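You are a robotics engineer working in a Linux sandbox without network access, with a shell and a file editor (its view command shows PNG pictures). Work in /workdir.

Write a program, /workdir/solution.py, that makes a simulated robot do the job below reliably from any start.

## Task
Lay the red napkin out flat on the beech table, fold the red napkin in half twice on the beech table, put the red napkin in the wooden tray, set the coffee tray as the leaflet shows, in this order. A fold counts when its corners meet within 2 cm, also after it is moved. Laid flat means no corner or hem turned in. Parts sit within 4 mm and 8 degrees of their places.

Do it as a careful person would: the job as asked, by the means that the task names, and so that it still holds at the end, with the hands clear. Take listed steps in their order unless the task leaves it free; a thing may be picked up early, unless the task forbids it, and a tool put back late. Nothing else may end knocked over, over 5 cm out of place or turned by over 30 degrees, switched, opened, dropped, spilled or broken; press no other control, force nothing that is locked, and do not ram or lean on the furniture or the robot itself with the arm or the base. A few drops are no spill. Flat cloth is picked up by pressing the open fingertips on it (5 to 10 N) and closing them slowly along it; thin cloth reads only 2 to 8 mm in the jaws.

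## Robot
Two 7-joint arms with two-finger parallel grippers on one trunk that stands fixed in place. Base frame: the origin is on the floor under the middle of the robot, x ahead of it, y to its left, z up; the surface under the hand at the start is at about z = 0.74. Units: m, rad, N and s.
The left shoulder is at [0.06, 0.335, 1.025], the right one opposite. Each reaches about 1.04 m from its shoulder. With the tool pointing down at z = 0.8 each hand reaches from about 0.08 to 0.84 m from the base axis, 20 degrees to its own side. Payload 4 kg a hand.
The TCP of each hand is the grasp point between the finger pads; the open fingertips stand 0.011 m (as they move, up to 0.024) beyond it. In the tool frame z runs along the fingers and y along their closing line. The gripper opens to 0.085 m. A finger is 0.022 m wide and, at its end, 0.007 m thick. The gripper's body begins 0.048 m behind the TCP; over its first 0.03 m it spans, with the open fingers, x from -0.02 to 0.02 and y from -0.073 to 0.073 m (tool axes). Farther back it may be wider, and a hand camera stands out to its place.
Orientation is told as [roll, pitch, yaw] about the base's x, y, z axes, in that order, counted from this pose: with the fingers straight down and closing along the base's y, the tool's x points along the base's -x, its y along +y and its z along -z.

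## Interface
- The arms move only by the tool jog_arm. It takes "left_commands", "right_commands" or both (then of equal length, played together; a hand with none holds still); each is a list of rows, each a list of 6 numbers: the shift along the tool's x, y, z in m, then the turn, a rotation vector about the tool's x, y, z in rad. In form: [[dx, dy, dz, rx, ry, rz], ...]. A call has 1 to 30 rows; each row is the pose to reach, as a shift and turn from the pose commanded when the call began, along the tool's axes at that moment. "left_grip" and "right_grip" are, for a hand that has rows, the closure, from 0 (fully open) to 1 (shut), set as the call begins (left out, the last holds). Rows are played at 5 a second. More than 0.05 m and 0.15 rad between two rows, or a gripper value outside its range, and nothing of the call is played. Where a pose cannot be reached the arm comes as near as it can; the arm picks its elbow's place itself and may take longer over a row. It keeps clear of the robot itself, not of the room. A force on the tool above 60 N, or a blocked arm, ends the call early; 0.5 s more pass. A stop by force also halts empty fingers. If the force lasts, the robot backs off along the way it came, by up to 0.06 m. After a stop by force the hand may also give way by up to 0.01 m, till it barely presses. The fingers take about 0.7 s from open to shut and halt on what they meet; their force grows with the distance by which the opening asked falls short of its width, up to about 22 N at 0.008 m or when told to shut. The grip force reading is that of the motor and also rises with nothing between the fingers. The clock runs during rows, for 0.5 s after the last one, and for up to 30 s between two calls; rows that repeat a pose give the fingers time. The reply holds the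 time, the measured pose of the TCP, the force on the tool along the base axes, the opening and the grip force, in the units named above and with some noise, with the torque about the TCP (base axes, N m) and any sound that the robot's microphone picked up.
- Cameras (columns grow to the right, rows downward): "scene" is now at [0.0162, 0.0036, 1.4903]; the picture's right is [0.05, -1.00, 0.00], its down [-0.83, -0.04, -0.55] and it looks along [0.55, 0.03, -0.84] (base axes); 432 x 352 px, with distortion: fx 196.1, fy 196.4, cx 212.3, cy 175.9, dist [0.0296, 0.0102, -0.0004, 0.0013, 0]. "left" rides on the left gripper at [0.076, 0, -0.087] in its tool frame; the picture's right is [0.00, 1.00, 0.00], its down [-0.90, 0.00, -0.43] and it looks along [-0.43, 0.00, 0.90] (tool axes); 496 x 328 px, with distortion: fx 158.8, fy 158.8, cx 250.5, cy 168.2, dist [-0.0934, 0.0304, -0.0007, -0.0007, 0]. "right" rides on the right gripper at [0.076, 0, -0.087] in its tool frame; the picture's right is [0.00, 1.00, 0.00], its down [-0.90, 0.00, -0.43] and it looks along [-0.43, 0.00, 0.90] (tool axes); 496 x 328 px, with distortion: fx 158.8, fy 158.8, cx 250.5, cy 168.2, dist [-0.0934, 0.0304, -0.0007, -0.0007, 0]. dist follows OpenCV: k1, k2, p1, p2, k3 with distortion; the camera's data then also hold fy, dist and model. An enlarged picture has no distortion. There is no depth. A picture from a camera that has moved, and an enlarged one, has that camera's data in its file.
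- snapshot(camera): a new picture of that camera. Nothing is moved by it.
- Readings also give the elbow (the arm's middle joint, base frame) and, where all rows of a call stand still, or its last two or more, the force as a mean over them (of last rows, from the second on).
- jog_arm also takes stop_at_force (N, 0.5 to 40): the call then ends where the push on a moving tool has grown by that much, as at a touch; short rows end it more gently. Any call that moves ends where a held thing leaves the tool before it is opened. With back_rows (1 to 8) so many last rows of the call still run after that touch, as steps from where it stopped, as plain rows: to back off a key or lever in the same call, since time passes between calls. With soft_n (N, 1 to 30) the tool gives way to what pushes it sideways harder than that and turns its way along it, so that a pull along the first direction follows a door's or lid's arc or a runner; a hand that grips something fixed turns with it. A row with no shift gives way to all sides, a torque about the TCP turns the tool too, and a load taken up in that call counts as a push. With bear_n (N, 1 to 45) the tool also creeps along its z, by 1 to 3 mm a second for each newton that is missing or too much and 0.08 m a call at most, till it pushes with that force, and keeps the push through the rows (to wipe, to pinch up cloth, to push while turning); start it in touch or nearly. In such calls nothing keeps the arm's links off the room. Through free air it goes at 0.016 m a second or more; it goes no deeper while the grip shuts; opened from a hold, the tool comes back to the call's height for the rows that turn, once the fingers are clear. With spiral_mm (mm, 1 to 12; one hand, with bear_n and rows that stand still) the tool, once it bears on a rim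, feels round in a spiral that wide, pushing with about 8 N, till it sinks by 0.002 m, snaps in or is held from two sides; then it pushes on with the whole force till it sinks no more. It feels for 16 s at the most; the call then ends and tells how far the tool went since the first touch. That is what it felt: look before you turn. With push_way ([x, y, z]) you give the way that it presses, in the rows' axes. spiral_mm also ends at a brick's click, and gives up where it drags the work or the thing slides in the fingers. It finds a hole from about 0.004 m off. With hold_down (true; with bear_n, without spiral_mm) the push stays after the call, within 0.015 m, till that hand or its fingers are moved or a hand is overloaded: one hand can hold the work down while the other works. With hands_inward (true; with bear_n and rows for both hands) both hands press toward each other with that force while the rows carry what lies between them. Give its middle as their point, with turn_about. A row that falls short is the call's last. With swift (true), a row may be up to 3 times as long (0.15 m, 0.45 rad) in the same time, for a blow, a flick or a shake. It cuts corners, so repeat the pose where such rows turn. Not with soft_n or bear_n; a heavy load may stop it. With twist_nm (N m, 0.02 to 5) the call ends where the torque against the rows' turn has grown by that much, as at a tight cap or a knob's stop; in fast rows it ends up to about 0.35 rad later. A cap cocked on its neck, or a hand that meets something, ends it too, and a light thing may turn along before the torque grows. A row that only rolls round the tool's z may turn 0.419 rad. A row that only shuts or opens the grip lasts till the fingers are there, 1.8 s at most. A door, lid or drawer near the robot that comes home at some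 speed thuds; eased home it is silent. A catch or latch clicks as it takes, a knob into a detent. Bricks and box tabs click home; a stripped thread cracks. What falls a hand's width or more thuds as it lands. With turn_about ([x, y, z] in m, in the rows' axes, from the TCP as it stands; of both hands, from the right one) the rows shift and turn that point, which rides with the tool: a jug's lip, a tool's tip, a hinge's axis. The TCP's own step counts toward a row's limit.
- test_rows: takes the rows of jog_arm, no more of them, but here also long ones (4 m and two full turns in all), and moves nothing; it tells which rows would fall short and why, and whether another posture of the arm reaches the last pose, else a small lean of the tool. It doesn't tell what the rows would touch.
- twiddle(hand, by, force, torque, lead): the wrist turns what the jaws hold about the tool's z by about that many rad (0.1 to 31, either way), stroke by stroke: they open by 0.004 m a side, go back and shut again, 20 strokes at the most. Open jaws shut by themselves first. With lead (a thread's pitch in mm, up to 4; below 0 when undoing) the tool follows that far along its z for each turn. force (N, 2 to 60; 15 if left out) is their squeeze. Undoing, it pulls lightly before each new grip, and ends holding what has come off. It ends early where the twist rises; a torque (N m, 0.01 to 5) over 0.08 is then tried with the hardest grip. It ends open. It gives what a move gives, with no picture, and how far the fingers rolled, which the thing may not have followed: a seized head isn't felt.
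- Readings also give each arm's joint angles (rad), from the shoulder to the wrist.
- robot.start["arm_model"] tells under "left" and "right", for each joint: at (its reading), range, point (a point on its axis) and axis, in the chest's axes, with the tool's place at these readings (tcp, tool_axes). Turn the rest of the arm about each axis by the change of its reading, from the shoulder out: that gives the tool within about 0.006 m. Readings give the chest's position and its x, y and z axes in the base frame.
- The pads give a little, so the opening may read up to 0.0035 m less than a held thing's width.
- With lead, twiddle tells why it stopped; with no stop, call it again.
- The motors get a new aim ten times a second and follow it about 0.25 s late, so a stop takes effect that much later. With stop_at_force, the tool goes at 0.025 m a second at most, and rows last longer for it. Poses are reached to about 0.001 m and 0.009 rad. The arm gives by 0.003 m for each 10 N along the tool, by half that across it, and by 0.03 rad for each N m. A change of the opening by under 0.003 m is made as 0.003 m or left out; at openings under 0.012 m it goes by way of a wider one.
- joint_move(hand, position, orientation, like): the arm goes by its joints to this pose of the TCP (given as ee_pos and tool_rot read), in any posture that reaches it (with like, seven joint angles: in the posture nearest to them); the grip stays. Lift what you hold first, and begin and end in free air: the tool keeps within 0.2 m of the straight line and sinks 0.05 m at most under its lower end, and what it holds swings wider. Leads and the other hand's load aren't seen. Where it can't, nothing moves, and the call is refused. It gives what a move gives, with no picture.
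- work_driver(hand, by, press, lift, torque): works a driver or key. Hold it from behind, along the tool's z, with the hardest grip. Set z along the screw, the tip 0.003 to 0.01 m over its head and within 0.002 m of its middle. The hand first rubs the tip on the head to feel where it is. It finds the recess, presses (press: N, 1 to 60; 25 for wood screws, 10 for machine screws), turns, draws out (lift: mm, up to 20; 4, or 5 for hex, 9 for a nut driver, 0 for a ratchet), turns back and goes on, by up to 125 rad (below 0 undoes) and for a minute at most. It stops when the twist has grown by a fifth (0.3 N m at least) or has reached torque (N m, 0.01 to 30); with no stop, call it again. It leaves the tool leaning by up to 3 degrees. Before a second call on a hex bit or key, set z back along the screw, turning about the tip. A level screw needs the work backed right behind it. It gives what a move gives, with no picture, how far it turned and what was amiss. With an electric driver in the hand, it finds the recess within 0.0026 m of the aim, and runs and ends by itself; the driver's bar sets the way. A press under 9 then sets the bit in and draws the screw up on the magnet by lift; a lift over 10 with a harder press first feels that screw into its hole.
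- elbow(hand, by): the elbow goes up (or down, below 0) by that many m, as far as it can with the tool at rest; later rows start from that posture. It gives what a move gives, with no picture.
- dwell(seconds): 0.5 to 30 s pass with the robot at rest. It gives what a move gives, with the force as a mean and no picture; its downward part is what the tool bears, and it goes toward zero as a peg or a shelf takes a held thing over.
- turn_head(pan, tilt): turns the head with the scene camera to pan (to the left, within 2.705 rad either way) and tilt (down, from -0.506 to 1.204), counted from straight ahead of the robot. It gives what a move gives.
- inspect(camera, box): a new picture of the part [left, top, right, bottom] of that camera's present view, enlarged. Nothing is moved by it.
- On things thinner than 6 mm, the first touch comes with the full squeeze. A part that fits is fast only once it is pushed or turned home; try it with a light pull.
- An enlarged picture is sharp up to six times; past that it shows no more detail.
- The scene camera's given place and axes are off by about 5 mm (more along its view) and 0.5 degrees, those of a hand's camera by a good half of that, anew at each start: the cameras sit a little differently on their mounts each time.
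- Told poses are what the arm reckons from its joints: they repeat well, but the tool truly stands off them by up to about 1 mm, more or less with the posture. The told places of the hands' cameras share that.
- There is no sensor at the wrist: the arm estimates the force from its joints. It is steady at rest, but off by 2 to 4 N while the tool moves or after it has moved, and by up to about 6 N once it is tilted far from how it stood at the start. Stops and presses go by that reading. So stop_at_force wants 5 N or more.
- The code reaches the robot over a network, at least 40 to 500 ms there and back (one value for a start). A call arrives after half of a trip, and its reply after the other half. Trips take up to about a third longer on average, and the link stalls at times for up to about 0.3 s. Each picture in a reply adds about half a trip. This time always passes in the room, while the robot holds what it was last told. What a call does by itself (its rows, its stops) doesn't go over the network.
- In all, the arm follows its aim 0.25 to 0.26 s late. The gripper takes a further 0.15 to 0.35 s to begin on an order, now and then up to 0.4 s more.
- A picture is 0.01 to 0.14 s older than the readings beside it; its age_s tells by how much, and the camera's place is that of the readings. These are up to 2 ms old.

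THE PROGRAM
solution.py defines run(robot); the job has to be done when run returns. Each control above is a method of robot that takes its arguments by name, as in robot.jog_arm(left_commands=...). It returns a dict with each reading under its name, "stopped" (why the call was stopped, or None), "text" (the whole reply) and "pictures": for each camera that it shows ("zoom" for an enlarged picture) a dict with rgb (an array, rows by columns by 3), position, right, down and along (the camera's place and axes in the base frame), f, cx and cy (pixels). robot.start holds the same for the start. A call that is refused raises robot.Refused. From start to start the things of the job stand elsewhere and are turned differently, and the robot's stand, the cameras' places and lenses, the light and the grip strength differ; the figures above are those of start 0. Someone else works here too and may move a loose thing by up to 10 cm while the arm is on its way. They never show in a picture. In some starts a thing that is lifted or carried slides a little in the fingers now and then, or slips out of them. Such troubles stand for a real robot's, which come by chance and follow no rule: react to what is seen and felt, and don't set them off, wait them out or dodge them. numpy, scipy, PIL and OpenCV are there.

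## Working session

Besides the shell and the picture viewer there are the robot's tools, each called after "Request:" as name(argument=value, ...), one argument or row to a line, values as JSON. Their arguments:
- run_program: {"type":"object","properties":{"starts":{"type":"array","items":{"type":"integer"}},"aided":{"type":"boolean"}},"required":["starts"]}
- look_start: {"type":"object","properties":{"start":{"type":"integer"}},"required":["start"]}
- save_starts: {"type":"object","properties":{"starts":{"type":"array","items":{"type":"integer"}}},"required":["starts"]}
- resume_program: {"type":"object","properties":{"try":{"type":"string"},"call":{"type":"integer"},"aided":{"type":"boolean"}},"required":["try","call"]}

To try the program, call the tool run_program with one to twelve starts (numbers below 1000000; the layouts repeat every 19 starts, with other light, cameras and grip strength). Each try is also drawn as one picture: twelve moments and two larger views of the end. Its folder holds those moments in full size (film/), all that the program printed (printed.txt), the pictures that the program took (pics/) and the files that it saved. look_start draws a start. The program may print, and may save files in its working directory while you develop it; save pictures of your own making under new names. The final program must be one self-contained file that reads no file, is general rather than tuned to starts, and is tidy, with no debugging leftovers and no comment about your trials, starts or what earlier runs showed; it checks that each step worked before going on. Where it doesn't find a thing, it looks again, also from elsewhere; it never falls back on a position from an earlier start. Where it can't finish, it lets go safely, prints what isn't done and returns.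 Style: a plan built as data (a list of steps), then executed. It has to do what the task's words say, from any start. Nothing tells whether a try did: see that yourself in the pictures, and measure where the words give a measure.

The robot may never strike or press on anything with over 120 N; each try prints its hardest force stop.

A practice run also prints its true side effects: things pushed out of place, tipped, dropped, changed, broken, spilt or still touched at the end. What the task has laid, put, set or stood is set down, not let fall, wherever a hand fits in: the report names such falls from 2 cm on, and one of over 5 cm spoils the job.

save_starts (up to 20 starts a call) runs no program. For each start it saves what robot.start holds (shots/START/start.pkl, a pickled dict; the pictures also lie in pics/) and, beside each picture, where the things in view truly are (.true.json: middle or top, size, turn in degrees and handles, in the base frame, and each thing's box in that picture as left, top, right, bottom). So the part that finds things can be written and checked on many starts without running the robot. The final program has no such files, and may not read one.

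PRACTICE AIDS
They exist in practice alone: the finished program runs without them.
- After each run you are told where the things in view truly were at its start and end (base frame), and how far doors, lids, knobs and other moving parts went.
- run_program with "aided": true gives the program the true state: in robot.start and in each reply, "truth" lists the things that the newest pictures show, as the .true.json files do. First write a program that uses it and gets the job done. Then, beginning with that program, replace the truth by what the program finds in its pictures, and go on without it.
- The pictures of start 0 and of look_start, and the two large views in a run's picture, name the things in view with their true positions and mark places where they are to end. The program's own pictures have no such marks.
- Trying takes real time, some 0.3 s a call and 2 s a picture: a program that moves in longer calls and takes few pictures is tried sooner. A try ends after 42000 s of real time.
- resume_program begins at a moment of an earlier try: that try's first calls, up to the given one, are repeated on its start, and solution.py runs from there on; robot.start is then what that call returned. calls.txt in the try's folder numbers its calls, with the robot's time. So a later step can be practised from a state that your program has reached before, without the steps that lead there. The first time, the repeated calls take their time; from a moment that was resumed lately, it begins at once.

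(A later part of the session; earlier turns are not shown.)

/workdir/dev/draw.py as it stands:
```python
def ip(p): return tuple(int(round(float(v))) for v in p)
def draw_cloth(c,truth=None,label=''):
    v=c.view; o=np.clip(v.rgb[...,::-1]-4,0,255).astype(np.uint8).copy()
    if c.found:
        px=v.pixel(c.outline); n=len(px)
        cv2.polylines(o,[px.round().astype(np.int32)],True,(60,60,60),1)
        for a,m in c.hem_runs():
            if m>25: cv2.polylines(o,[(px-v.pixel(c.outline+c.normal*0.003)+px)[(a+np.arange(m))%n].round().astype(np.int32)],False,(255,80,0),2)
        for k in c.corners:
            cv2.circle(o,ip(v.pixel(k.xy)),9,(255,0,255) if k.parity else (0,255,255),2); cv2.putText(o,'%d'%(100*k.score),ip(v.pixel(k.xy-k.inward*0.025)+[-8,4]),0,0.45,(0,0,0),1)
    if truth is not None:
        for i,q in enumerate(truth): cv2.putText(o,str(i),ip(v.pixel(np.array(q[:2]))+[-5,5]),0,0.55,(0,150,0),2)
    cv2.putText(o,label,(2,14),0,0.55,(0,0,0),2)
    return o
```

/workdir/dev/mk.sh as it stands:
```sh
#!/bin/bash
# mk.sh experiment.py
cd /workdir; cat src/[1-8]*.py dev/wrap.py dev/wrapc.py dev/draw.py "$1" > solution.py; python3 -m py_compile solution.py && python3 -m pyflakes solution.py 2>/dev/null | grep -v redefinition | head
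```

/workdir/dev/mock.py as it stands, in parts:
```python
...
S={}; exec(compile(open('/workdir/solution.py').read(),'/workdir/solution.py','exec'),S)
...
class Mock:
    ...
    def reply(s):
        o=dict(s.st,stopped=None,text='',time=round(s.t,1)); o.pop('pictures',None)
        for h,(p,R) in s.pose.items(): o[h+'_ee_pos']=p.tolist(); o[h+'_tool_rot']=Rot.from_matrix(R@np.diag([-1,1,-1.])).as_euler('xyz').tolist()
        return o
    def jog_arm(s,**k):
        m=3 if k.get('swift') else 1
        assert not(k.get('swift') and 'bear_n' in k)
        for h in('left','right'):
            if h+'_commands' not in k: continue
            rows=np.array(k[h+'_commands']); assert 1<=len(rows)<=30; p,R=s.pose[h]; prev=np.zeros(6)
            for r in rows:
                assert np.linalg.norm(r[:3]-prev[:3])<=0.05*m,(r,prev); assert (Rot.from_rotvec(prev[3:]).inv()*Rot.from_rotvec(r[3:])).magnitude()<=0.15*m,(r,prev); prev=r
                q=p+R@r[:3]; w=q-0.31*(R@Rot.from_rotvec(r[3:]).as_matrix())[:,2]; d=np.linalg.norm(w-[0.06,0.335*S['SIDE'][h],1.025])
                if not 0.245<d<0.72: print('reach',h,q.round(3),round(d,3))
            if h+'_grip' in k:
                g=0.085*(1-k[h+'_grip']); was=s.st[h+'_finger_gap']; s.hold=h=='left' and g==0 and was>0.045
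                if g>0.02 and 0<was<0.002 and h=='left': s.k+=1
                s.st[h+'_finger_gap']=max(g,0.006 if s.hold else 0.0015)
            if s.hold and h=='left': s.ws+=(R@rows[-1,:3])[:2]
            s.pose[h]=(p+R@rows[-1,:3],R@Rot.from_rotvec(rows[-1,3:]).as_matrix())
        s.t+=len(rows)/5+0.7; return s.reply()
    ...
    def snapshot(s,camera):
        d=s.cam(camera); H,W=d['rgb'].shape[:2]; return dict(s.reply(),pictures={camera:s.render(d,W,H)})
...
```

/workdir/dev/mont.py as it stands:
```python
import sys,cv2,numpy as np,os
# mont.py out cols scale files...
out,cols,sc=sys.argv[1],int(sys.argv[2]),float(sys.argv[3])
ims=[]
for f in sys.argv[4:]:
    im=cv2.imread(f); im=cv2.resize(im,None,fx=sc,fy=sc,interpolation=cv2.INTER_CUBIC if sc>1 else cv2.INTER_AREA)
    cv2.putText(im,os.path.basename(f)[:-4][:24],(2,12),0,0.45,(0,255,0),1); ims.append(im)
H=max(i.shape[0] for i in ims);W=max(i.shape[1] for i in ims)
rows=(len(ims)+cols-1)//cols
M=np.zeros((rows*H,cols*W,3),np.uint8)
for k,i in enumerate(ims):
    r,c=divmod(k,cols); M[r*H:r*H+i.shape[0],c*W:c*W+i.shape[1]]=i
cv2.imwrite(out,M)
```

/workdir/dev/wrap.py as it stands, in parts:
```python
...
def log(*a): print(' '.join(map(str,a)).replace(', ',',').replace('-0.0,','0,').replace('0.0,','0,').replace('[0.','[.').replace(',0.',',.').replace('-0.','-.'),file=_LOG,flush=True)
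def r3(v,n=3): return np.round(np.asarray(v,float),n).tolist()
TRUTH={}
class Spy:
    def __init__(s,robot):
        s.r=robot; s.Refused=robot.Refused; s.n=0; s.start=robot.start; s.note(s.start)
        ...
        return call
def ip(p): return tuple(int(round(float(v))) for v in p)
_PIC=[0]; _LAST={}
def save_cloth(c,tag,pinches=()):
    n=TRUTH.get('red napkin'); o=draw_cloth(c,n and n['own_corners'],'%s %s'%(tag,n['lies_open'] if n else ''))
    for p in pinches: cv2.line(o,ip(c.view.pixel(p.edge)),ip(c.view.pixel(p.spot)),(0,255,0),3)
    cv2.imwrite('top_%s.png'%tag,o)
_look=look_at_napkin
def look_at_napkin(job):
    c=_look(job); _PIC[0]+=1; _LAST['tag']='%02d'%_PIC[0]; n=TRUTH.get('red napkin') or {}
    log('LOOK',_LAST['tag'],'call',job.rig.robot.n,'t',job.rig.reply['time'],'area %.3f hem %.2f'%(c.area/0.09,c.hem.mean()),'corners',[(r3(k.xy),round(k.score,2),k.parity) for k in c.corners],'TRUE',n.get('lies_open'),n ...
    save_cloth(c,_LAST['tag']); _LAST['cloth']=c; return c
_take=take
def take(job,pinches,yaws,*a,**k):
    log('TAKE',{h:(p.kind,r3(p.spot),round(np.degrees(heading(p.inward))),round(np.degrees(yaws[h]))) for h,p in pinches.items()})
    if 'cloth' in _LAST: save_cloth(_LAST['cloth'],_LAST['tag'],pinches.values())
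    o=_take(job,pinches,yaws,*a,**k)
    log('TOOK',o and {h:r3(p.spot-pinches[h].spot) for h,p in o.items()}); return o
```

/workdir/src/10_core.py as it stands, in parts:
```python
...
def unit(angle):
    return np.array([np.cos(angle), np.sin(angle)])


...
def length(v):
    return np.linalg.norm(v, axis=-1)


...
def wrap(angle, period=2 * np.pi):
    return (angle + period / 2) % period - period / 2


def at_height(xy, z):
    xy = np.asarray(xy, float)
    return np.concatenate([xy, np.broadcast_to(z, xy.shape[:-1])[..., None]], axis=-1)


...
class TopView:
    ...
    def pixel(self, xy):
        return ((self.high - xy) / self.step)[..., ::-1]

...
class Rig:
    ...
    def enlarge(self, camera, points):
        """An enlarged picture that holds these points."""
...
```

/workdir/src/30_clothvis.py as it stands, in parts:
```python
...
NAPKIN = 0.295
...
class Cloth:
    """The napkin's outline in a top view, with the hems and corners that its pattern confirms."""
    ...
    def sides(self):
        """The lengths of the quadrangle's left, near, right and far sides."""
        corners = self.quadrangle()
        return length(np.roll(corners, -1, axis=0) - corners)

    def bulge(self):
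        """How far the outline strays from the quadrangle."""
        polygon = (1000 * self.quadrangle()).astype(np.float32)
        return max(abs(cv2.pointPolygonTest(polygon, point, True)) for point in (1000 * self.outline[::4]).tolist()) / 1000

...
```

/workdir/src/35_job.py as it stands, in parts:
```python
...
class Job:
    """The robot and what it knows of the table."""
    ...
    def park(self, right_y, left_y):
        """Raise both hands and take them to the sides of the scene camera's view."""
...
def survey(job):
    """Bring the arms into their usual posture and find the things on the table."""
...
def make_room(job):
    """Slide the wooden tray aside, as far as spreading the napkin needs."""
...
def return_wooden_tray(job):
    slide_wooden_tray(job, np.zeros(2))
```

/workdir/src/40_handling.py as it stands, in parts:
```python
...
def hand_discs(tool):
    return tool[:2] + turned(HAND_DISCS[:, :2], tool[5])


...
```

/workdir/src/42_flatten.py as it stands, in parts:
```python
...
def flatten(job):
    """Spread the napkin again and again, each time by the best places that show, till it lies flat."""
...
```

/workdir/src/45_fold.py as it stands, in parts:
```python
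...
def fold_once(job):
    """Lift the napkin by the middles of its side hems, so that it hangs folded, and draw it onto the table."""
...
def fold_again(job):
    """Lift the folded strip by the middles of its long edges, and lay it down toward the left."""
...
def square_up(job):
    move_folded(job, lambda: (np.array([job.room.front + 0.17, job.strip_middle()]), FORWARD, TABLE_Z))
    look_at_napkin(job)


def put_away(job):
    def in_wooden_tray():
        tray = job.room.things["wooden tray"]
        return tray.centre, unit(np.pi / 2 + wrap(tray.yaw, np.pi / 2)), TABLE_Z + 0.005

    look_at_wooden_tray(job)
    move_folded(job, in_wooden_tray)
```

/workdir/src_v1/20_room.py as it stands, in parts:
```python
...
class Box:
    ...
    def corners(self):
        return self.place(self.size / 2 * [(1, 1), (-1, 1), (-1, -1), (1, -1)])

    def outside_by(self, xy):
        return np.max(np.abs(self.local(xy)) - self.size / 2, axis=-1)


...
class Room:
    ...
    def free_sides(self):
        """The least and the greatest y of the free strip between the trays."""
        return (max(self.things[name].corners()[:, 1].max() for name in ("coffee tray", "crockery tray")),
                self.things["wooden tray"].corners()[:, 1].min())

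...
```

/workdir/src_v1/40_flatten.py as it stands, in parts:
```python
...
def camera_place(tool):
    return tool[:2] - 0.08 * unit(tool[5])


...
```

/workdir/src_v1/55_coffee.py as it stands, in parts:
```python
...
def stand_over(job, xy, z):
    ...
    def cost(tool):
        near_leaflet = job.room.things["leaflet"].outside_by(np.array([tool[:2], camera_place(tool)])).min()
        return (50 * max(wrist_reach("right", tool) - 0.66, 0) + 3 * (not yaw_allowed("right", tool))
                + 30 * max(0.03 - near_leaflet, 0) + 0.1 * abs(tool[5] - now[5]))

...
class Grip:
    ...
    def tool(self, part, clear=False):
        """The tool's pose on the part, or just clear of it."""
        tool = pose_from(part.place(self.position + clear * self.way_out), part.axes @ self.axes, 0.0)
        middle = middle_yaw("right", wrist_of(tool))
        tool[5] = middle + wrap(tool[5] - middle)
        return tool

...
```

View /tmp/m0.png

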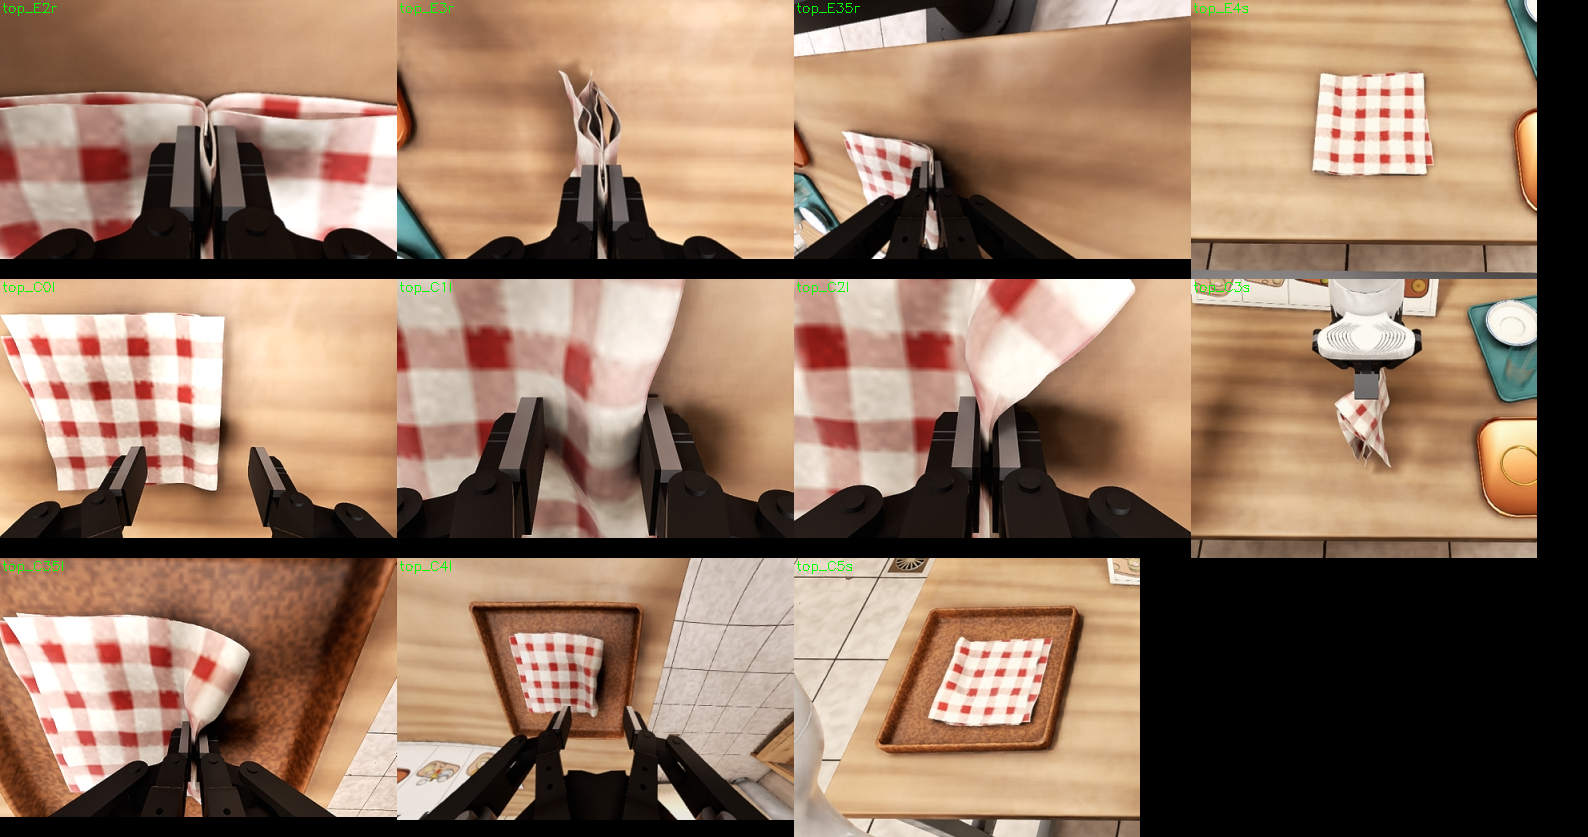

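```bash
cd /workdir; python3 - <<'E'
import re
s=open('dev/wrap.py').read()
i=s.index('def ip(p)')
s=s[:i]+'''def ip(p): return tuple(int(round(float(v))) for v in p)
_PIC=[0]; _LAST={}; LIMIT=[1e9]
class TimeUp(Exception): pass
def save_cloth(c,tag,pinches=()):
    n=TRUTH.get('red napkin'); o=draw_cloth(c,n and n['own_corners'],'%s %s'%(tag,n['lies_open'] if n else ''))
    for h,p in pinches:
        col=(0,255,0) if h=='left' else (255,255,0); a=unit(p.ridge); b=unit(p.ridge+np.pi/2)*p.opening/2
        for sg in(1,-1): cv2.line(o,ip(c.view.pixel(p.spot+sg*b-0.011*a)),ip(c.view.pixel(p.spot+sg*b+0.011*a)),col,3)
    cv2.imwrite('top_%s.png'%tag,o)
def apart():
    C=np.array(TRUTH['red napkin']['own_corners']); return sorted(int(1000*length(a[:2]-b[:2])) for a,b in itertools.combinations(C,2))
def truth(tag):
    n=TRUTH.get('red napkin')
    if n: log('TRUE',tag,n['lies_open'],n['top_z'],n['own_corners'],apart())
_look=look_at_napkin
def look_at_napkin(job):
    c=_look(job); _PIC[0]+=1; _LAST['tag']='%02d'%_PIC[0]
    log('LOOK',_LAST['tag'],'call',job.rig.robot.n,'t',job.rig.reply['time'],'area %.3f hem %.2f'%(c.area/NAPKIN**2,c.hem.mean()),'sides',r3(c.sides()),'bulge %.3f'%c.bulge(),'corners',[(r3(k.xy),round(k.score,2),k.parity) for k in c.corners])
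    truth(_LAST['tag']); save_cloth(c,_LAST['tag'])
    if job.rig.reply['time']>LIMIT[0]: raise TimeUp()
    return c
_approach=approach
def approach(job,cloth,pinches):
    log('TAKE',{h:(('corner' if getattr(p,'corner',None) else 'hem' if getattr(p,'hems',None) else 'fold'),r3(p.spot),round(np.degrees(p.ridge)),round(p.opening,3)) for h,p in pinches.items()})
    save_cloth(cloth,_LAST['tag'],pinches.items()); before={h:p.spot.copy() for h,p in pinches.items()}
    o=_approach(job,cloth,pinches); log('NEAR',o,{h:r3(1000*(p.spot-before[h]),1) for h,p in pinches.items()}); return o
_shift_to=Cloth.shift_to
def shift_to(self,other,xy):
    o=_shift_to(self,other,xy); log('  like %.2f'%o[1]); return o
Cloth.shift_to=shift_to
_plan=plan_spread
def plan_spread(job,cloth,one_handed):
    t=_time.process_time(); s=_plan(job,cloth,one_handed)
    log('PLAN n',len(s.holds),'by_corners',s.by_corners,'way',s.way,'turn %.2f span %.3f widest %.3f cost %.2f cpu %.1f'%(s.turn,s.span,s.widest,s.cost,_time.process_time()-t)); return s
'''
open('dev/wrap.py','w').write(s)
s=open('dev/draw.py').read().replace('k.xy-k.inward*0.025','k.xy-sum(k.legs)*0.018'); open('dev/draw.py','w').write(s)
s=open('src/55_coffee.py').read().replace('outside_by(np.array([tool[:2], camera_place(tool)]))','outside_by(hand_discs(tool)[:2])'); open('src/55_coffee.py','w').write(s)
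E
cat > dev/n1.py <<'E'
SPREADS=30
FOLD2=(0.064,0.016,10)
VARIANTS=[(0.064,0.016,10),(0.072,0.0245,10),(0.072,0.008,10)]
_slip=slip_off
_follow=follow
def follow(job,ws,**k):
    o=_follow(job,ws,**k)
    if _LAST.get('peek'): job.rig.snapshot('right'); truth('hang')
    return o
def run(robot):
    global FOLD2
    job=Job(Spy(robot)); log('START',_time.time()); LIMIT[0]=450
    k=int(1000*TRUTH['red napkin']['centre'][0]) if TRUTH else 0
    try:
        survey(job); log('ROOM',job.room.front,job.room.left,{n:(r3(b.centre),round(np.degrees(b.yaw))) for n,b in job.room.things.items()},{c:r3(1000*e,1) for c,e in job.rig.camera_error.items()})
        make_room(job); log('SIDES',job.room.free_sides())
        for rnd in range(5):
            FOLD2=VARIANTS[(k+rnd)%3]
            try:
                flatten(job); log('STEP flat'); print('flat',int(job.rig.reply['time']),TRUTH.get('red napkin',{}).get('lies_open'),end='; ')
                fold_once(job); log('STEP fold1'); print('fold1',apart()[:2],end='; ')
            except StepFailed as e:
                log('FAILED',e); print(e,end='; '); continue
            _LAST['peek']=True
            try: fold_again(job); ok=True
            except StepFailed as e: log('FAILED',e); ok=False
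            _LAST['peek']=False
            log('STEP fold2',FOLD2); print('fold2',FOLD2[:2],ok,apart()[-1],end='; ')
            try:
                square_up(job); log('STEP square'); print('square',apart()[-1],end='; ')
                if job.rig.reply['time']>290:
                    put_away(job); job.park(-0.3,0.0); job.rig.enlarge('scene',at_height(job.room.things['wooden tray'].corners(),0.75)); truth('tray'); print('tray',apart()[-1],end='; ')
                    return_wooden_tray(job); truth('end'); break
            except StepFailed as e: log('FAILED',e); print(e,end='; ')
    except TimeUp: print('time up')
    except StepFailed as e: print(e)
    except Exception: log(_tb.format_exc()); print(_tb.format_exc()[-300:])
    log('END',_time.time())
E
dev/mk.sh dev/n1.py; ls runs/009_start11/pics/*zoom* runs/005_start11/pics/*zoom* | wc -l; ls runs/009_start11/pics/*zoom*; cat > dev/m.py <<'E'
import sys; sys.path.insert(0,'/workdir/dev')
import mock,glob,numpy as np
n=int(sys.argv[1]); naps=[sorted(glob.glob(f'/workdir/runs/{a}/pics/*_zoom.png'))[int(b)] for a,b in (x.split(':') for x in sys.argv[2:])]
m=mock.Mock(n,naps); mock.S['TRUTH'].update(m.T); mock.S['run'](m)
E
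time python3 dev/m.py 11 005_start11:0 005_start11:1 005_start11:2 005_start11:3 005_start11:4 005_start11:5 2>&1 | tail -20; grep -v "^#" /tmp/mock/log.txt | cut -c1-200 | head -60
```

```text
34
runs/009_start11/pics/112_zoom.json
runs/009_start11/pics/112_zoom.png
runs/009_start11/pics/116_zoom.json
runs/009_start11/pics/116_zoom.png
runs/009_start11/pics/124_zoom.json
runs/009_start11/pics/124_zoom.png
runs/009_start11/pics/133_zoom.json
runs/009_start11/pics/133_zoom.png
runs/009_start11/pics/143_zoom.json
runs/009_start11/pics/143_zoom.png
runs/009_start11/pics/144_zoom.json
runs/009_start11/pics/144_zoom.png
runs/009_start11/pics/152_zoom.json
runs/009_start11/pics/152_zoom.png
runs/009_start11/pics/160_zoom.json
runs/009_start11/pics/160_zoom.png
runs/009_start11/pics/161_zoom.json
runs/009_start11/pics/161_zoom.png
runs/009_start11/pics/169_zoom.json
runs/009_start11/pics/169_zoom.png
runs/009_start11/pics/178_zoom.json
runs/009_start11/pics/178_zoom.png
the wooden tray would not slide
START 1798672741.5337856
ROOM 0.20599999999999996 0.632 {'crockery tray': ([.516,-.312],-78),'wooden tray': ([.364,.381],-91),'leaflet': ([.574,.085],-92),'coffee tray': ([.296,-.28],-92)} {'left': [0,0,0,0,0,.0],'right': [0,
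END 1798672747.0139732
real	0m6.864s
user	0m6.535s
sys	0m0.397s
```

```bash
cd /workdir; cut -c1-220 /tmp/mock/log.txt | head -30
```

```text
START 1798672741.5337856
#1 turn  {'pan': 0,'tilt': 1.0} t 0 
#2 jog_ 5 {'swift': True} t 1.7  L [.42,.4,1.08] [0,0,1.57] F[0,0,.0] gap 0.0853 q[-.1,.3,-.7,1.5,.2,1.4,2.6] R [.42,-.45,1.08] [0,0,-1.57] F[0,0,.0] gap 0.0853 q[-.6,.6,-1.3,1.5,.6,1.5,2.4]
#3 snapshot left
#4 snapshot right
#5 snapshot scene
#6 jog_ 2 {'swift': True} t 2.8  L [.404,.436,1.06] [0,0,1.57] F[0,0,.0] gap 0.0853 q[-.1,.3,-.7,1.5,.2,1.4,2.6]
#7 snapshot left
ROOM 0.20599999999999996 0.632 {'crockery tray': ([.516,-.312],-78),'wooden tray': ([.364,.381],-91),'leaflet': ([.574,.085],-92),'coffee tray': ([.296,-.28],-92)} {'left': [0,0,0,0,0,.0],'right': [0,0,0,0,0,.0],'scene':
#8 jog_ 5 {'swift': True,'left_grip': 0.47} t 4.5  L [.366,.497,1.026] [0,0,3.12] F[0,0,.0] gap 0.04499999999999999 q[-.1,.3,-.7,1.5,.2,1.4,2.6]
#9 snapshot left
#10 jog_ 6 {} t 6.4  L [.366,.497,.806] [0,0,3.12] F[0,0,.0] gap 0.04499999999999999 q[-.1,.3,-.7,1.5,.2,1.4,2.6]
#11 jog_ 6 {'stop_at_force': 8} t 8.3  L [.366,.497,.776] [0,0,3.12] F[0,0,.0] gap 0.04499999999999999 q[-.1,.3,-.7,1.5,.2,1.4,2.6]
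#12 jog_ 1 {'left_grip': 1.0} t 9.2  L [.366,.497,.776] [0,0,3.12] F[0,0,.0] gap 0.0015 q[-.1,.3,-.7,1.5,.2,1.4,2.6]
#13 jog_ 1 {'left_grip': 0.53} t 10.1  L [.366,.497,.776] [0,0,3.12] F[0,0,.0] gap 0.04 q[-.1,.3,-.7,1.5,.2,1.4,2.6]
#14 jog_ 2 {} t 11.2  L [.366,.497,.856] [0,0,3.12] F[0,0,.0] gap 0.04 q[-.1,.3,-.7,1.5,.2,1.4,2.6]
#15 jog_ 5 {'swift': True} t 12.9  L [.364,.446,1.06] [0,0,1.57] F[0,0,.0] gap 0.04 q[-.1,.3,-.7,1.5,.2,1.4,2.6]
#16 snapshot left
#17 jog_ 5 {'swift': True,'left_grip': 0.47} t 14.6  L [.366,.497,1.026] [0,0,3.12] F[0,0,.0] gap 0.04499999999999999 q[-.1,.3,-.7,1.5,.2,1.4,2.6]
#18 snapshot left
#19 jog_ 6 {} t 16.5  L [.366,.497,.806] [0,0,3.12] F[0,0,.0] gap 0.04499999999999999 q[-.1,.3,-.7,1.5,.2,1.4,2.6]
#20 jog_ 6 {'stop_at_force': 8} t 18.4  L [.366,.497,.776] [0,0,3.12] F[0,0,.0] gap 0.04499999999999999 q[-.1,.3,-.7,1.5,.2,1.4,2.6]
#21 jog_ 1 {'left_grip': 1.0} t 19.3  L [.366,.497,.776] [0,0,3.12] F[0,0,.0] gap 0.0015 q[-.1,.3,-.7,1.5,.2,1.4,2.6]
#22 jog_ 1 {'left_grip': 0.53} t 20.2  L [.366,.497,.776] [0,0,3.12] F[0,0,.0] gap 0.04 q[-.1,.3,-.7,1.5,.2,1.4,2.6]
#23 jog_ 2 {} t 21.3  L [.366,.497,.856] [0,0,3.12] F[0,0,.0] gap 0.04 q[-.1,.3,-.7,1.5,.2,1.4,2.6]
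#24 jog_ 5 {'swift': True} t 23.0  L [.364,.446,1.06] [0,0,1.57] F[0,0,.0] gap 0.04 q[-.1,.3,-.7,1.5,.2,1.4,2.6]
#25 snapshot left
#26 jog_ 5 {'swift': True,'left_grip': 0.47} t 24.7  L [.366,.497,1.026] [0,0,3.12] F[0,0,.0] gap 0.04499999999999999 q[-.1,.3,-.7,1.5,.2,1.4,2.6]
#27 snapshot left
#28 jog_ 6 {} t 26.6  L [.366,.497,.806] [0,0,3.12] F[0,0,.0] gap 0.04499999999999999 q[-.1,.3,-.7,1.5,.2,1.4,2.6]
```

```bash
cd /workdir; sed -i "s/s.hold=h=='left' and g==0 and was>0.045/s.hold=h=='left' and g==0 and abs(p[2]-0.776)<0.002/" dev/mock.py
time python3 dev/m.py 11 005_start11:0 005_start11:1 005_start11:2 005_start11:3 005_start11:4 005_start11:5 009_start11:2 009_start11:3 013_start11:-7 2>&1 | tail -20; grep -v "^#\|^TRUE" /tmp/mock/log.txt | cut -c1-220 | head -70
```

```text
time up
START 1798672759.0877962
ROOM 0.20599999999999996 0.632 {'crockery tray': ([.516,-.312],-78),'wooden tray': ([.364,.381],-91),'leaflet': ([.574,.085],-92),'coffee tray': ([.296,-.28],-92)} {'left': [0,0,0,0,0,.0],'right': [0,0,0,0,0,.0],'scene':
SIDES (np.float64(-.1524586843699255),np.float64(0.3479600134194041))
LOOK 01 call 19 t 16.1 area 0.184 hem 0.13 sides [.218,.038,.2,.054] bulge 0.029 corners [([.268,-.024],.75,1)]
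PLAN n 2 by_corners False way 1 turn -1.43 span 0.148 widest 0.350 cost 0.98 cpu 0.5
TAKE {'left': ('fold',[.266,.027],16,.05),'right': ('fold',[.435,.004],22,.05)}
  like 1.00
  like 1.00
NEAR True {'left': [0,-.0],'right': [0,.0]}
LOOK 02 call 33 t 37.8 area 0.298 hem 0.50 sides [.214,.083,.185,.144] bulge 0.019 corners [([.239,.002],.96,1)]
PLAN n 2 by_corners False way 1 turn 0.99 span 0.148 widest 0.350 cost 0.82 cpu 0.4
TAKE {'left': ('fold',[.436,.041],-25,.05),'right': ('hem',[.289,-.055],18,.05)}
  like 1.00
  like 1.00
NEAR True {'left': [0,-.0],'right': [0,.0]}
LOOK 03 call 47 t 59.7 area 0.207 hem 0.26 sides [.143,.128,.131,.087] bulge 0.029 corners [([.325,.103],.85,1)]
PLAN n 1 by_corners False way 1 turn 0.00 span 0.000 widest 0.000 cost 0.04 cpu 0.0
TAKE {'right': ('corner',[.348,.085],-99,.04)}
  like 1.00
NEAR True {'right': [-1.0,-1.0]}
LOOK 04 call 59 t 79.1 area 0.207 hem 0.26 sides [.143,.128,.131,.087] bulge 0.029 corners [([.325,.103],.85,1)]
PLAN n 1 by_corners False way 1 turn 0.00 span 0.000 widest 0.000 cost 0.04 cpu 0.0
TAKE {'right': ('corner',[.348,.085],-99,.04)}
  like 1.00
NEAR True {'right': [-1.0,-1.0]}
LOOK 05 call 71 t 98.5 area 0.207 hem 0.26 sides [.143,.128,.131,.087] bulge 0.029 corners [([.325,.103],.85,1)]
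PLAN n 1 by_corners False way 1 turn 0.00 span 0.000 widest 0.000 cost 0.04 cpu 0.0
TAKE {'right': ('corner',[.348,.085],-99,.04)}
  like 1.00
NEAR True {'right': [-1.0,-1.0]}
LOOK 06 call 83 t 117.9 area 0.207 hem 0.26 sides [.143,.128,.131,.087] bulge 0.029 corners [([.325,.103],.85,1)]
PLAN n 1 by_corners False way 1 turn 0.00 span 0.000 widest 0.000 cost 0.05 cpu 0.0
TAKE {'left': ('corner',[.338,.076],174,.04)}
  like 1.00
NEAR True {'left': [-1.0,.0]}
LOOK 07 call 95 t 136.9 area 0.450 hem 0.49 sides [.189,.259,.121,.224] bulge 0.031 corners [([.279,.146],.93,0),([.436,-.075],.78,0)]
PLAN n 2 by_corners False way 1 turn -.24 span 0.194 widest 0.350 cost 0.19 cpu 0.1
TAKE {'left': ('corner',[.304,.133],87,.04),'right': ('fold',[.356,-.084],0,.05)}
  like 1.00
  like 1.00
NEAR True {'left': [0,.0],'right': [0,.0]}
LOOK 08 call 109 t 158.4 area 0.600 hem 0.58 sides [.173,.285,.19,.249] bulge 0.027 corners [([.296,.173],.9,1),([.271,-.115],.93,0)]
PLAN n 2 by_corners True way -1 turn 0.09 span 0.252 widest 0.263 cost 0.55 cpu 0.0
TAKE {'left': ('corner',[.319,.154],80,.04),'right': ('corner',[.297,-.1],-91,.04)}
  like 1.00
  like 1.00
NEAR True {'left': [0,.0],'right': [0,.0]}
LOOK 09 call 123 t 177.9 area 0.693 hem 0.61 sides [.214,.288,.194,.292] bulge 0.009 corners [([.255,.17],.95,1),([.266,-.118],.76,0)]
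PLAN n 2 by_corners False way 1 turn -.03 span 0.251 widest 0.350 cost 0.03 cpu 0.0
TAKE {'left': ('corner',[.281,.155],94,.04),'right': ('corner',[.289,-.097],-85,.04)}
  like 0.99
  like 1.00
NEAR True {'left': [0,.0],'right': [0,.0]}
LOOK 10 call 137 t 197.6 area 0.707 hem 0.65 sides [.211,.291,.203,.29] bulge 0.006 corners [([.258,.174],.95,1),([.254,-.12],.9,0)]
PLAN n 2 by_corners True way -1 turn 0.02 span 0.256 widest 0.263 cost 0.46 cpu 0.0
TAKE {'left': ('corner',[.284,.159],94,.04),'right': ('corner',[.279,-.1],-90,.04)}
  like 1.00
  like 1.00
NEAR True {'left': [0,.0],'right': [0,.0]}
LOOK 11 call 151 t 217.3 area 0.344 hem 0.27 sides [.081,.329,.125,.367] bulge 0.030 corners []
PLAN n 2 by_corners False way 1 turn 0.02 span 0.191 widest 0.350 cost 0.18 cpu 0.2
TAKE {'left': ('fold',[.421,.212],67,.05),'right': ('hem',[.417,-.013],9,.05)}
  like 1.00
  like 1.00
NEAR True {'left': [0,.0],'right': [0,-.0]}
LOOK 12 call 165 t 239.4 area 0.242 hem 0.32 sides [.135,.145,.134,.147] bulge 0.011 corners []
PLAN n 1 by_corners False way 1 turn 0.00 span 0.000 widest 0.000 cost 0.04 cpu 0.0
TAKE {'right': ('fold',[.349,.087],-178,.05)}
  like 1.00
NEAR True {'right': [-1.0,.0]}
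real	0m13.300s
user	0m13.204s
sys	0m0.387s
```

```bash
cd /workdir; python3 dev/mont.py /tmp/m0.png 4 0.7 /tmp/mock/top_0[1-3].png /tmp/mock/top_0[7-9].png /tmp/mock/top_1[0-2].png; for z in runs/009_start11/pics/*zoom.png; do echo -n "$z "; done; python3 dev/mont.py /tmp/m1.png 6 0.4 runs/009_start11/pics/*zoom.png runs/008_start11/pics/*zoom.png
```

```text
runs/009_start11/pics/112_zoom.png runs/009_start11/pics/116_zoom.png runs/009_start11/pics/124_zoom.png runs/009_start11/pics/133_zoom.png runs/009_start11/pics/143_zoom.png runs/009_start11/pics/144_zoom.png runs/009_start11/pics/152_zoom.png runs/009_start11/pics/160_zoom.png runs/009_start11/pics/161_zoom.png runs/009_start11/pics/169_zoom.png runs/009_start11/pics/178_zoom.png 
```

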